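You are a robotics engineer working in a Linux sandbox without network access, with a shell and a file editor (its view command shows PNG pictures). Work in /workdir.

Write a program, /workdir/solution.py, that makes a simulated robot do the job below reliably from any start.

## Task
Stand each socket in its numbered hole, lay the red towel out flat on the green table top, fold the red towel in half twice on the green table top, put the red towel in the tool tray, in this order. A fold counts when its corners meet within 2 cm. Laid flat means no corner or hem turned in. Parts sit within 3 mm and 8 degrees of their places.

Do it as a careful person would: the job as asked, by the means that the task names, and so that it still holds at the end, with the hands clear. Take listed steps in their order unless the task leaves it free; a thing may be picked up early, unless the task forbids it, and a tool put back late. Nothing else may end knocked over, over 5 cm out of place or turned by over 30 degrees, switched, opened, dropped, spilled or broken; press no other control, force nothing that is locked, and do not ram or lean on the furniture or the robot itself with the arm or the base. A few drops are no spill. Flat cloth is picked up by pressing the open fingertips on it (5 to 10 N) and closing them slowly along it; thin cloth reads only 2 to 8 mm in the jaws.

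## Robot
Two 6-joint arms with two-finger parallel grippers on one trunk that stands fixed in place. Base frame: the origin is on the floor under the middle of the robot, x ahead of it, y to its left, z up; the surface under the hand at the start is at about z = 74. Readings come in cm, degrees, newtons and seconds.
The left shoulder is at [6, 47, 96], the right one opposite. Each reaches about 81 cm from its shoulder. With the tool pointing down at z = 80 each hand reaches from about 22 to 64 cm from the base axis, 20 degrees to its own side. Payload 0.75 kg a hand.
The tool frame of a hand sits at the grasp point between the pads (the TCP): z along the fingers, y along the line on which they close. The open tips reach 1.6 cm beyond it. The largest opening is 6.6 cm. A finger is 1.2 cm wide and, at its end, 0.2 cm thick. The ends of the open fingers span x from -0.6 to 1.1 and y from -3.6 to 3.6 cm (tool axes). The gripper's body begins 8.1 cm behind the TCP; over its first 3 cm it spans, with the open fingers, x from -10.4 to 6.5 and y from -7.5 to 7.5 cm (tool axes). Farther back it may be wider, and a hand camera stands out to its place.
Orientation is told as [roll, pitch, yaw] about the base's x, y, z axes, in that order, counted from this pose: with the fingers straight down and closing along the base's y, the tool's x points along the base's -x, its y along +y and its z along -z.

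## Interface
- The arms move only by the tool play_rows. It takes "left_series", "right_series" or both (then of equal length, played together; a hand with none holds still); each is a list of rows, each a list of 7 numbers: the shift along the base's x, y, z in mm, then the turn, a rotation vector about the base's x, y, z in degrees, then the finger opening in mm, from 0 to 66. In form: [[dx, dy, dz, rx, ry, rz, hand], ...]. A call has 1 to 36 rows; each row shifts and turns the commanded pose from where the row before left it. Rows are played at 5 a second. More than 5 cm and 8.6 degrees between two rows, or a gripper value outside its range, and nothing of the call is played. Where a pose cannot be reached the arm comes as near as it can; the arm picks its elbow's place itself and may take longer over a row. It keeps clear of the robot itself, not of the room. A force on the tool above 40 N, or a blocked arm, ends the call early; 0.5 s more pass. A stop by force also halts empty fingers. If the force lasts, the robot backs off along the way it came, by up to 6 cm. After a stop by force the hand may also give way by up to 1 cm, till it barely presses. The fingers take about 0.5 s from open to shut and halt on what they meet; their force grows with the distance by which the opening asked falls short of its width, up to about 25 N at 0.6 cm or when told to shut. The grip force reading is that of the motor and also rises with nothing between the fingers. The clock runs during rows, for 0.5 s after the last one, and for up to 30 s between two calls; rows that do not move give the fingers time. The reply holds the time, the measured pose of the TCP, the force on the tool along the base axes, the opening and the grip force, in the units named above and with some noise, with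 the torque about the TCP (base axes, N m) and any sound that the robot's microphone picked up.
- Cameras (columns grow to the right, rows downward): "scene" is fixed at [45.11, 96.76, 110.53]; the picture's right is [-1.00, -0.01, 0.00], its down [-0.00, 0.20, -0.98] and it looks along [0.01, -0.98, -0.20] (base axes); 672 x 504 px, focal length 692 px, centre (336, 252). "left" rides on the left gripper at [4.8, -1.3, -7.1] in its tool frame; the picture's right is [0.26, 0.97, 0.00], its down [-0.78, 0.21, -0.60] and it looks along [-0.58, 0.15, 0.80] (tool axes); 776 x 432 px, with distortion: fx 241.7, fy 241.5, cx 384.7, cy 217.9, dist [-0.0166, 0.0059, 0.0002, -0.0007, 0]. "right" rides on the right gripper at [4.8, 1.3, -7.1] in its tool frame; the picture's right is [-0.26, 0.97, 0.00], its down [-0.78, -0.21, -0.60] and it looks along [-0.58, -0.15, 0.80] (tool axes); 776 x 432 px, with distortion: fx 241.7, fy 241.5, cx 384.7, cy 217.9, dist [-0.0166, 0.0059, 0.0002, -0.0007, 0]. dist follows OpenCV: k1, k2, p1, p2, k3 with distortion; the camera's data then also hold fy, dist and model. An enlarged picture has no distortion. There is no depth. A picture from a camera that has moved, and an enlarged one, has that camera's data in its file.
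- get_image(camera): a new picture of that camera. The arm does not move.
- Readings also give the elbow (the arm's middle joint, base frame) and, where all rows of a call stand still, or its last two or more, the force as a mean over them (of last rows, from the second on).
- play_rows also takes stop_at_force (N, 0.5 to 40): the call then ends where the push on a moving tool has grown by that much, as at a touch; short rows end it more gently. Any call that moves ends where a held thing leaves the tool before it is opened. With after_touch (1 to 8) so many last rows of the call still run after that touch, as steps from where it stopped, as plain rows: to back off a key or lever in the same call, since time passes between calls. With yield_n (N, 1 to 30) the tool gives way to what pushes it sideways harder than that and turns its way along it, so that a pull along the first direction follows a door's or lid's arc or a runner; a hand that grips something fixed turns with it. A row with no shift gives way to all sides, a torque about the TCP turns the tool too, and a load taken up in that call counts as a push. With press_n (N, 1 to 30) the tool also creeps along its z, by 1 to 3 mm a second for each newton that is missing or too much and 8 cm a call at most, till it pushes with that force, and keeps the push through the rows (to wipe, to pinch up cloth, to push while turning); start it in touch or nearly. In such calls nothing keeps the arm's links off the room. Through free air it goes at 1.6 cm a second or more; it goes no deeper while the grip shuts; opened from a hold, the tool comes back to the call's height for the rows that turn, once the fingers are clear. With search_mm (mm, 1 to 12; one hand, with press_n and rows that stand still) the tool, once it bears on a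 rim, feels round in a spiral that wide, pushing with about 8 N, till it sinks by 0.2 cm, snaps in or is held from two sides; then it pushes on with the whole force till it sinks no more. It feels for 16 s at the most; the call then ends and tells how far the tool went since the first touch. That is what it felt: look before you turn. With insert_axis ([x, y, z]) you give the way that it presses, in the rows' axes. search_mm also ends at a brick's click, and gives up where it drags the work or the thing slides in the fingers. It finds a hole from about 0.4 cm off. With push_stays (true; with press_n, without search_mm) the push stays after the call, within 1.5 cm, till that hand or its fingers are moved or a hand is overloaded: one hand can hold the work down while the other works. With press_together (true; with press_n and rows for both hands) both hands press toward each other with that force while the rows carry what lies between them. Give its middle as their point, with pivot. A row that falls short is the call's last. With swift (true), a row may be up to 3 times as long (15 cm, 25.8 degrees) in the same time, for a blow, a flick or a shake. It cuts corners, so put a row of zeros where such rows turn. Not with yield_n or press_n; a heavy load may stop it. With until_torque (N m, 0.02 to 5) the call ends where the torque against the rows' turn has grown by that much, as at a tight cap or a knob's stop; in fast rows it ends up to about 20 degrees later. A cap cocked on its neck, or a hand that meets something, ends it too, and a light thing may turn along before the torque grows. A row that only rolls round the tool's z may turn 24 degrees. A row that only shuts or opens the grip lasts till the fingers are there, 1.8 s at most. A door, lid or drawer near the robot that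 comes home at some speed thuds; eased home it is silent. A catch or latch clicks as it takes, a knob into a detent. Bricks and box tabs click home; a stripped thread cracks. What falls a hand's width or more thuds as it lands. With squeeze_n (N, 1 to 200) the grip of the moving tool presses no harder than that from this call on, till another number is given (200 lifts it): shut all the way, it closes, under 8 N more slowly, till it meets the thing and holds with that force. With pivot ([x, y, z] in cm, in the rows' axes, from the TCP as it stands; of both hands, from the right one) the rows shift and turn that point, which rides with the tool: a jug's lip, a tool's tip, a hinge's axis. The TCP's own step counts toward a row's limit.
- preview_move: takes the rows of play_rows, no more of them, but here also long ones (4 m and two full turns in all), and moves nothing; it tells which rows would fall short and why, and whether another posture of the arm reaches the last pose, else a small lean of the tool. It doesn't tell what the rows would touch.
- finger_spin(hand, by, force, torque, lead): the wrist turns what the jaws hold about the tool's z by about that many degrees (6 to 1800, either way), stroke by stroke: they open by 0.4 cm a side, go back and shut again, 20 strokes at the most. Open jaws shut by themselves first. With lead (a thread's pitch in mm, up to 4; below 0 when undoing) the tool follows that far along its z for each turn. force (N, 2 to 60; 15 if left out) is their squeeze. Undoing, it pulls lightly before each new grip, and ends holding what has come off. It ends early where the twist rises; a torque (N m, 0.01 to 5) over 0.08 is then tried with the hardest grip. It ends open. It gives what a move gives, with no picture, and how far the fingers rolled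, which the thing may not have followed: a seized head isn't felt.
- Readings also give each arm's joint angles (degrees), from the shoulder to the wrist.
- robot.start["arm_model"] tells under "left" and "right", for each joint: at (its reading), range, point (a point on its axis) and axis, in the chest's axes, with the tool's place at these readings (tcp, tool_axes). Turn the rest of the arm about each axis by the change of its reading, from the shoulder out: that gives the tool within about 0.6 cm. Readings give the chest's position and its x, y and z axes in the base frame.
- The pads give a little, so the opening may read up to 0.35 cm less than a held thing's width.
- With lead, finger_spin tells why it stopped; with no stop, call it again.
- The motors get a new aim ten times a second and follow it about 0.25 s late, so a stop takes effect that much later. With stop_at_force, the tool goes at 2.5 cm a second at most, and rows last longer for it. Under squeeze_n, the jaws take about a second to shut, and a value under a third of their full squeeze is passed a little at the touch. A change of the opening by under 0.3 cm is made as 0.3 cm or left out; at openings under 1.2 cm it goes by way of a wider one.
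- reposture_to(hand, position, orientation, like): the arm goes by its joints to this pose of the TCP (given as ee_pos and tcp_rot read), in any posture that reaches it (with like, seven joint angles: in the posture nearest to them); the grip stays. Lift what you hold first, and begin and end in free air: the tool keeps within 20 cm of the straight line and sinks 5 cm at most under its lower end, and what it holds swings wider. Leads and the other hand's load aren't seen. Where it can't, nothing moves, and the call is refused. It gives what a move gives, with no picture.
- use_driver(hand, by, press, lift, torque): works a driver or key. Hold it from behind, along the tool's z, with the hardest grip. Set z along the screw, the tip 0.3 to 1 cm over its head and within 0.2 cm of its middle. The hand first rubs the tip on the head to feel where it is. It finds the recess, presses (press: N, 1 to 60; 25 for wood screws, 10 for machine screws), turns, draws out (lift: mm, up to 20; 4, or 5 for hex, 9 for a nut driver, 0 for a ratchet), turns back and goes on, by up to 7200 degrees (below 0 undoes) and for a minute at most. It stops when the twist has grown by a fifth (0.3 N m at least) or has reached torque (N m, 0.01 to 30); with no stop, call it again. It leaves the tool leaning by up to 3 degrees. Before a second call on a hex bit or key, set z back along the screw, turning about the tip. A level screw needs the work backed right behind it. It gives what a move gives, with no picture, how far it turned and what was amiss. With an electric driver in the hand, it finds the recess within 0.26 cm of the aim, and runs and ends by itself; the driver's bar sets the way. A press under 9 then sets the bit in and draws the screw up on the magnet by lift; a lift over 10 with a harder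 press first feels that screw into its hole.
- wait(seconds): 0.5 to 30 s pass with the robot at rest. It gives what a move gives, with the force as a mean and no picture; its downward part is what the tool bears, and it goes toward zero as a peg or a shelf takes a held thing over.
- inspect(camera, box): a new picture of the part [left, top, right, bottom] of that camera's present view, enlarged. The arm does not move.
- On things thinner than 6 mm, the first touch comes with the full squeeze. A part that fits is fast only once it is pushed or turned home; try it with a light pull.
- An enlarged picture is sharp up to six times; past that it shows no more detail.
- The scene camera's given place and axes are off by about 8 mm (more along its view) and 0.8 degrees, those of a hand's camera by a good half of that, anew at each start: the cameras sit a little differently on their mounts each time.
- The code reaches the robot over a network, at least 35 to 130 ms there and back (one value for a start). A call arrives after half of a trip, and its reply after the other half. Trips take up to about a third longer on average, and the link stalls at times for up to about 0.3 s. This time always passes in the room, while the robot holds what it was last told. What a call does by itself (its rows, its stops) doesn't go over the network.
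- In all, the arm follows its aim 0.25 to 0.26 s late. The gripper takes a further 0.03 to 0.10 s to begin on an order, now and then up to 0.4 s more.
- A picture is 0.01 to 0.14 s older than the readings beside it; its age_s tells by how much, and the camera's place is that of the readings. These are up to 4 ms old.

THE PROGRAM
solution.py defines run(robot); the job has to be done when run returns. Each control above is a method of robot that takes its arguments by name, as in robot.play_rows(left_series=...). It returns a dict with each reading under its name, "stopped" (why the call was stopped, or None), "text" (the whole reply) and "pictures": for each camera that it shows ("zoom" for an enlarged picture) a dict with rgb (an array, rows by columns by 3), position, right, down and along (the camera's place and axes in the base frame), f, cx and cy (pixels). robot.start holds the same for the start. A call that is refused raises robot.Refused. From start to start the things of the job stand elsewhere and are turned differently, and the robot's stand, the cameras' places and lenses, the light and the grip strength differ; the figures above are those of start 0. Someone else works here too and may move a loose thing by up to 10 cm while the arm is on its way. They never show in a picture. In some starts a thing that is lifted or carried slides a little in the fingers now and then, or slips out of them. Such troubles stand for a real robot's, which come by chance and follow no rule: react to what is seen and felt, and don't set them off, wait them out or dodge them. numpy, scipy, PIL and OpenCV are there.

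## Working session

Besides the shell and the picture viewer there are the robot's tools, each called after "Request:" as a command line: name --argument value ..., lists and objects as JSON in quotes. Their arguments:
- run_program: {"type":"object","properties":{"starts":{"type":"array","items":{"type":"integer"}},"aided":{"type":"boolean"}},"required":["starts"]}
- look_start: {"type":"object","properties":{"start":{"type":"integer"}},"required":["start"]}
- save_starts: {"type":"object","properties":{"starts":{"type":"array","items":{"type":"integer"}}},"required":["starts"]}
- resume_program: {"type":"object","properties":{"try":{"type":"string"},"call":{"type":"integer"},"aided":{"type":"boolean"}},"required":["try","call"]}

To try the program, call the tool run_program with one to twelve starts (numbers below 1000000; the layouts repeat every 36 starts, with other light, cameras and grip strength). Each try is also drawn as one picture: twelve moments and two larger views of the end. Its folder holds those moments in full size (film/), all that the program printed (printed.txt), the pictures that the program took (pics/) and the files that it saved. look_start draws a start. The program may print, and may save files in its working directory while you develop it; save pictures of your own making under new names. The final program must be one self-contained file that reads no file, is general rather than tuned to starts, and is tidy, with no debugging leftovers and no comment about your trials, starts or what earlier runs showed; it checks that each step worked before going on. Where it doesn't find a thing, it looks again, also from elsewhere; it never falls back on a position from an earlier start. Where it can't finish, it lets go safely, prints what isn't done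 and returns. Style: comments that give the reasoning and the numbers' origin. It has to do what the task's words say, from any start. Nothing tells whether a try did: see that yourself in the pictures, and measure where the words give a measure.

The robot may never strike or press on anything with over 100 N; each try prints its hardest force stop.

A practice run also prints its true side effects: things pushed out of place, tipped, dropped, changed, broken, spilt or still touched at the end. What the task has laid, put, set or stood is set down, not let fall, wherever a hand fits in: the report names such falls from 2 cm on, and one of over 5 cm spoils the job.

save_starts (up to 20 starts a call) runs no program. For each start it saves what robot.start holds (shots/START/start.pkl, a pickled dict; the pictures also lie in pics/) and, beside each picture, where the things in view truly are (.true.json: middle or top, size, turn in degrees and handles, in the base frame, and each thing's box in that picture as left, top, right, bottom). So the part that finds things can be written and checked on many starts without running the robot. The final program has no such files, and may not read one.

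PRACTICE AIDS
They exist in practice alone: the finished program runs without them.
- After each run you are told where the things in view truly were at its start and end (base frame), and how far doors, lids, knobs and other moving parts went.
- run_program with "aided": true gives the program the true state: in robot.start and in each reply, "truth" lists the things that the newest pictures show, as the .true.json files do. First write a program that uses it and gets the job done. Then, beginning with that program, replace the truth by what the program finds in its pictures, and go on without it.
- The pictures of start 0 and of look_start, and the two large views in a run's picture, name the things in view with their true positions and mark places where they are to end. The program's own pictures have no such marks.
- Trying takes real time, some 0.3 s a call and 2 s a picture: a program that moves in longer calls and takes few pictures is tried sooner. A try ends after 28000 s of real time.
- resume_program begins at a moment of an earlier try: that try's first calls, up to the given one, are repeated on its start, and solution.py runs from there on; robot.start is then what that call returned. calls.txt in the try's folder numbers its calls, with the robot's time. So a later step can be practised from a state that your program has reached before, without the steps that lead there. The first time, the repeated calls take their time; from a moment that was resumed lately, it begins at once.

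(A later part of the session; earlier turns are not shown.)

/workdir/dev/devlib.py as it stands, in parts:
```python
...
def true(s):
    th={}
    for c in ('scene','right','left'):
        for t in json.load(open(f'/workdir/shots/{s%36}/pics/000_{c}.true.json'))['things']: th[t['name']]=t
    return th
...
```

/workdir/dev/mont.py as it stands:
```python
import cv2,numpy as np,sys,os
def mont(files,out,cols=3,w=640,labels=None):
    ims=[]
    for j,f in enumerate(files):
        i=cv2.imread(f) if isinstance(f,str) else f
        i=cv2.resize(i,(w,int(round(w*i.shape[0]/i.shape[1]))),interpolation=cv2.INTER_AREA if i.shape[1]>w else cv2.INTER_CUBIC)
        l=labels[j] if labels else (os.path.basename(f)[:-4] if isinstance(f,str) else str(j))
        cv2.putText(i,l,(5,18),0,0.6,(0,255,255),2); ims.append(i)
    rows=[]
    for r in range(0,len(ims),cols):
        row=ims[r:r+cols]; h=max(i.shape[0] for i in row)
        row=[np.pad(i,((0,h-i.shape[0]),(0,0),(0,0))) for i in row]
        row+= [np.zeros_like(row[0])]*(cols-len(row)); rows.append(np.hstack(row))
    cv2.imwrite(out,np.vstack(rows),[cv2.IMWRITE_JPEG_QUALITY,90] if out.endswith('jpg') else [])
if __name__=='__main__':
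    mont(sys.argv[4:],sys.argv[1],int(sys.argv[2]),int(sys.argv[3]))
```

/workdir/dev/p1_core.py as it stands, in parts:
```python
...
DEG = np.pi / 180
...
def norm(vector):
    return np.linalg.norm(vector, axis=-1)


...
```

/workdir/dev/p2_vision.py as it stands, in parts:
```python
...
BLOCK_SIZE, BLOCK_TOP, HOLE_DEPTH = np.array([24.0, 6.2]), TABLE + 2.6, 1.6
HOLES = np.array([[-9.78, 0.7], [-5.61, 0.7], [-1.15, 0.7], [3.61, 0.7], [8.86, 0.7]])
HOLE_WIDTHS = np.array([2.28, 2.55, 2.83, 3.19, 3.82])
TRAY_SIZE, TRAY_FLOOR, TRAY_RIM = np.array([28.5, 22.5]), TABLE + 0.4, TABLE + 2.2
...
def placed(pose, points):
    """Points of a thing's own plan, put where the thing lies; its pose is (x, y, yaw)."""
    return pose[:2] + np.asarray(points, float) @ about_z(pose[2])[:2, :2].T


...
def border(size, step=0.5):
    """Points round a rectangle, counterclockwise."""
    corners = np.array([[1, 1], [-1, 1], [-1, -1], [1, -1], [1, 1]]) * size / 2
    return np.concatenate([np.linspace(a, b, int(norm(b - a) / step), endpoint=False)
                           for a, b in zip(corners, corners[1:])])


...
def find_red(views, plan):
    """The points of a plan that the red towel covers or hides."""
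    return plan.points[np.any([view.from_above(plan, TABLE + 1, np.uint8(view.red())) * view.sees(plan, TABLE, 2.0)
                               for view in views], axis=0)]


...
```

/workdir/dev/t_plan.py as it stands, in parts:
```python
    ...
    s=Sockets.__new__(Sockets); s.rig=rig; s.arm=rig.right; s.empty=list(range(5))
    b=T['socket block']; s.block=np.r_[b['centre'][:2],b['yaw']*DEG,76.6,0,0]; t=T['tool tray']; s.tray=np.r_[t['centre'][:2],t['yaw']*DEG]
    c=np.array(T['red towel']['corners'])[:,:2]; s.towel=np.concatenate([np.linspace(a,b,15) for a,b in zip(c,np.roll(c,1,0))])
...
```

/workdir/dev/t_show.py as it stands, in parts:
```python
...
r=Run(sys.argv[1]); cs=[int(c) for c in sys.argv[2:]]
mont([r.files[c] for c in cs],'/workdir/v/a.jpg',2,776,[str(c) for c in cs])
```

View /workdir/runs/008_start13/film.png

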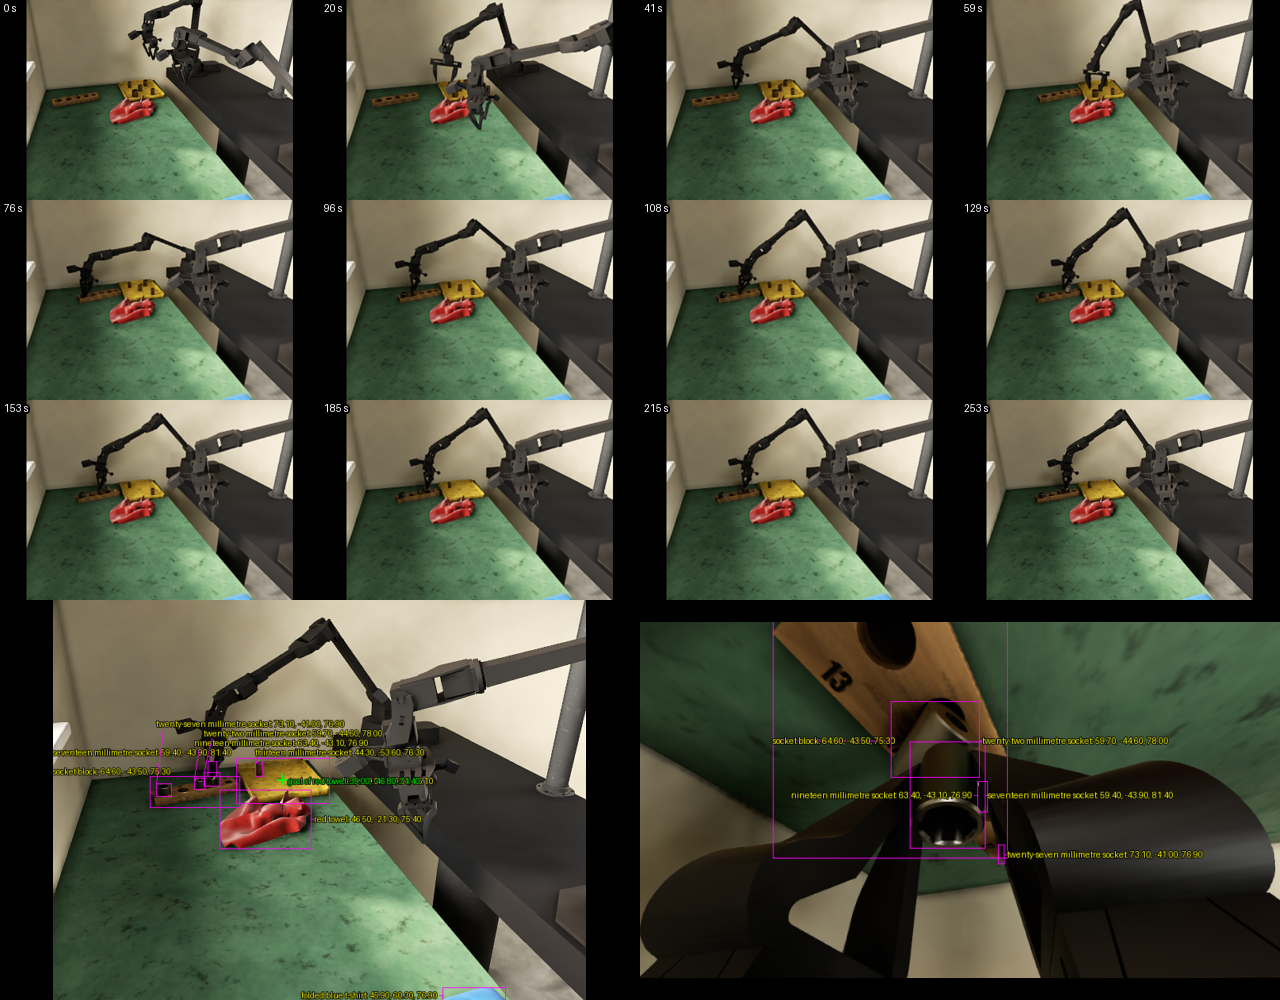

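```bash
cd /workdir/dev; python3 - <<'P'
import pickle
log=pickle.load(open('/workdir/runs/008_start4/log.pkl','rb'))
for c in (42,44,45):
    n,a,r=log[c]
    print(c,a if c<45 else '', {k:v for k,v in r.items() if k not in('truth','text','pictures') and 'left' not in k and 'chest' not in k},[ (t['centre'],t['tilt']) for t in r['truth'] if 'seventeen' in t['name']])
P
```

```text
42 {'right_series': [[0.0, 0.0, 0.0, 0.0, 0.0, 0.0, 0.0], [0.0, 0.0, 0.0, 0.0, 0.0, 0.0, 0.0]]} {'stopped': None, 't': 65.8, 'right_ee_pos': [33.11, -36.82, 77.96], 'right_tcp_rot': [1.1, -29.2, 63.7], 'right_wrist_force': [0.9, -1.0, 4.9], 'right_mean force': [0.33, -0.24, 4.09], 'right_wrist_torque': [0.05, 0.07, 0.06], 'right_opening': 2.35, 'right_gripper_force': 32.7, 'right_joint angles': [3.2, 14.1, 0.0, 146.2, 79.1, 26.1, -135.5], 'right_elbow': [19.09, -46.28, 123.61], "right joints allow a turn about the tool's z of": [310.0, -40.0]} [([33.9, -37.8, 76.3], 1)]
44 {'right_series': [[4.897174076438233, 0.8362740576063743, 18.992055162645016, 0.24262173629215894, -1.6117699484690773, 0.1262222312219493, 0.0], [5.982551313386963, -1.3801881074653721, 22.123190085457054, -0.4956855155305257, -0.68488659514693, -0.12014753962529567, 0.0], [-0.6245929873039557, -1.8555841982256283, 19.598936322241087, -0.5517992436221748, 0.14232782017619275, -0.19308687474129133, 0.0], [-0.16758558207818908, -0.6490352408216893, 6.877953009083626, -0.1885893384429093, 0.038449825840437164, -0.08219202687009072, 0.0]]} {'stopped': 'stopped in row 4 (right hand): the held thing left the tool; the commanded pose is now the measured one', 't': 68.3, 'right_ee_pos': [33.3, -37.25, 83.57], 'right_tcp_rot': [0.6, -28.0, 63.9], 'right_wrist_force': [0.9, 1.4, 1.2], 'right_wrist_torque': [-0.05, -0.03, 0.02], 'right_opening':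 0.0, 'right_gripper_force': 25.8, 'right_joint angles': [3.1, 0.8, 0.0, 144.7, 52.4, 31.5, -105.9], 'right_elbow': [12.28, -46.7, 125.91], "right joints allow a turn about the tool's z of": [280.0, -70.0], 'stopped in row 4 (right hand)': 'the held thing left the tool; the commanded pose is now the measured one'} [([33.6, -37.4, 76.3], 0)]
45  {'stopped': None, 't': 72.0, 'right_ee_pos': [72.14, -33.97, 80.67], 'right_tcp_rot': [-5.0, -26.6, 12.5], 'right_wrist_force': [-11.9, -2.2, 0.8], 'right_wrist_torque': [0.02, 0.04, -0.01], 'right_opening': 0.0, 'right_gripper_force': 25.7, 'right_joint angles': [12.6, 61.6, 0.0, 41.0, -6.5, 51.1, 4.2], 'right_elbow': [34.52, -40.59, 105.01], "right joints allow a turn about the tool's z of": [170.0, -180.0]} [([33.6, -37.4, 76.3], 0)]
```

```bash
cd /workdir/dev; cat t_plan.py; cat > t_lay2.py <<'P'
from devlib import *
from p2_vision import *
S=4; W,H=100*S,75*S
ims=[]
for s in range(36):
    T=true(s); b=T['socket block']; t=T['tool tray']; bp=np.r_[b['centre'][:2],b['yaw']*DEG]; tp=np.r_[t['centre'][:2],t['yaw']*DEG]
    im=np.full((H,W-20*S,3),255,np.uint8)
    px=lambda p:np.round(np.c_[(np.atleast_2d(p)[:,0]-20)*S,(5-np.atleast_2d(p)[:,1])*S]).astype(np.int32)
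    cv2.polylines(im,[px(placed(bp,border(BLOCK_SIZE)))],True,(0,80,160),2); cv2.polylines(im,[px(placed(tp,border(TRAY_SIZE)))],True,(0,200,200),2)
    cv2.polylines(im,[px(np.array(T['red towel']['corners'])[:,:2])],True,(0,0,255),2)
    for h,w in zip(placed(bp,HOLES),HOLE_WIDTHS): cv2.circle(im,tuple(px(h)[0]),int(w*S/2),(0,0,0),-1)
    for R in (66.5,70): cv2.circle(im,tuple(px([6,-47])[0]),int(R*S),(0,160,0),1)
    cv2.line(im,tuple(px([20,-63.6])[0]),tuple(px([100,-63.6])[0]),(0,0,0),1)
    Rs=norm(placed(bp,HOLES)-[6,-47]); 
    if Rs.max()>69 or placed(bp,HOLES)[:,1].min()<-57: ims.append((im,'%d R%.0f'%(s,Rs.max())))
from mont import mont
for i in ims: cv2.putText(i[0],i[1],(5,20),0,.6,(0,0,0),2)
mont([i[0] for i in ims],'/workdir/v/a.jpg',6,260,['']*len(ims))
P
python3 t_lay2.py
```

```text
import builtins,time
builtins.note=lambda *a:None; builtins.keep=builtins.note
from devlib import *
from p3_sockets import *
np.set_printoptions(precision=1,suppress=True,linewidth=200)
N=['thirteen','seventeen','nineteen','twenty-two','twenty-seven']
for st in range(36):
    rig=Rig(Fake(start(st))); rig.wall=-63.6; T=true(st); t0=time.time()
    s=Sockets.__new__(Sockets); s.rig=rig; s.arm=rig.right; s.empty=list(range(5))
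    b=T['socket block']; s.block=np.r_[b['centre'][:2],b['yaw']*DEG,76.6,0,0]; t=T['tool tray']; s.tray=np.r_[t['centre'][:2],t['yaw']*DEG]
    c=np.array(T['red towel']['corners'])[:,:2]; s.towel=np.concatenate([np.linspace(a,b,15) for a,b in zip(c,np.roll(c,1,0))])
    s.standing={i:np.array(T[n+' millimetre socket']['centre'][:2]) for i,n in enumerate(N)}
    out=[]
    class Stop(Exception): pass
    def nt(*a):
        if a[0]=='slide': out.append('S%d%s'%(a[1],a[2])); s.new=a[6]; raise Stop
    builtins.note=nt
    orig=Sockets.slide_block
    def slide(cost):
        try: return orig(s,cost)
        except Stop: s.block=np.r_[s.new,s.block[3:]]; return True
    s.slide_block=slide
    def place(i):
        g=s.choose_grip(at_height(s.standing[i],TRAY_FLOOR),s.seat(s.block,i)); s.empty.remove(i)
        out.append('%d:'%i+('NONE' if g is None else 't%.0f h%.0f,%.0f'%(np.arccos(-g[0][2,2])/DEG,bearing(g[0][:,2])/DEG,bearing(g[1][:,2])/DEG)))
    s.place=place; s.run()
    print(st,' '.join(out),'| %.2f'%s.astray(s.block),'%.0fs'%(time.time()-t0))
```

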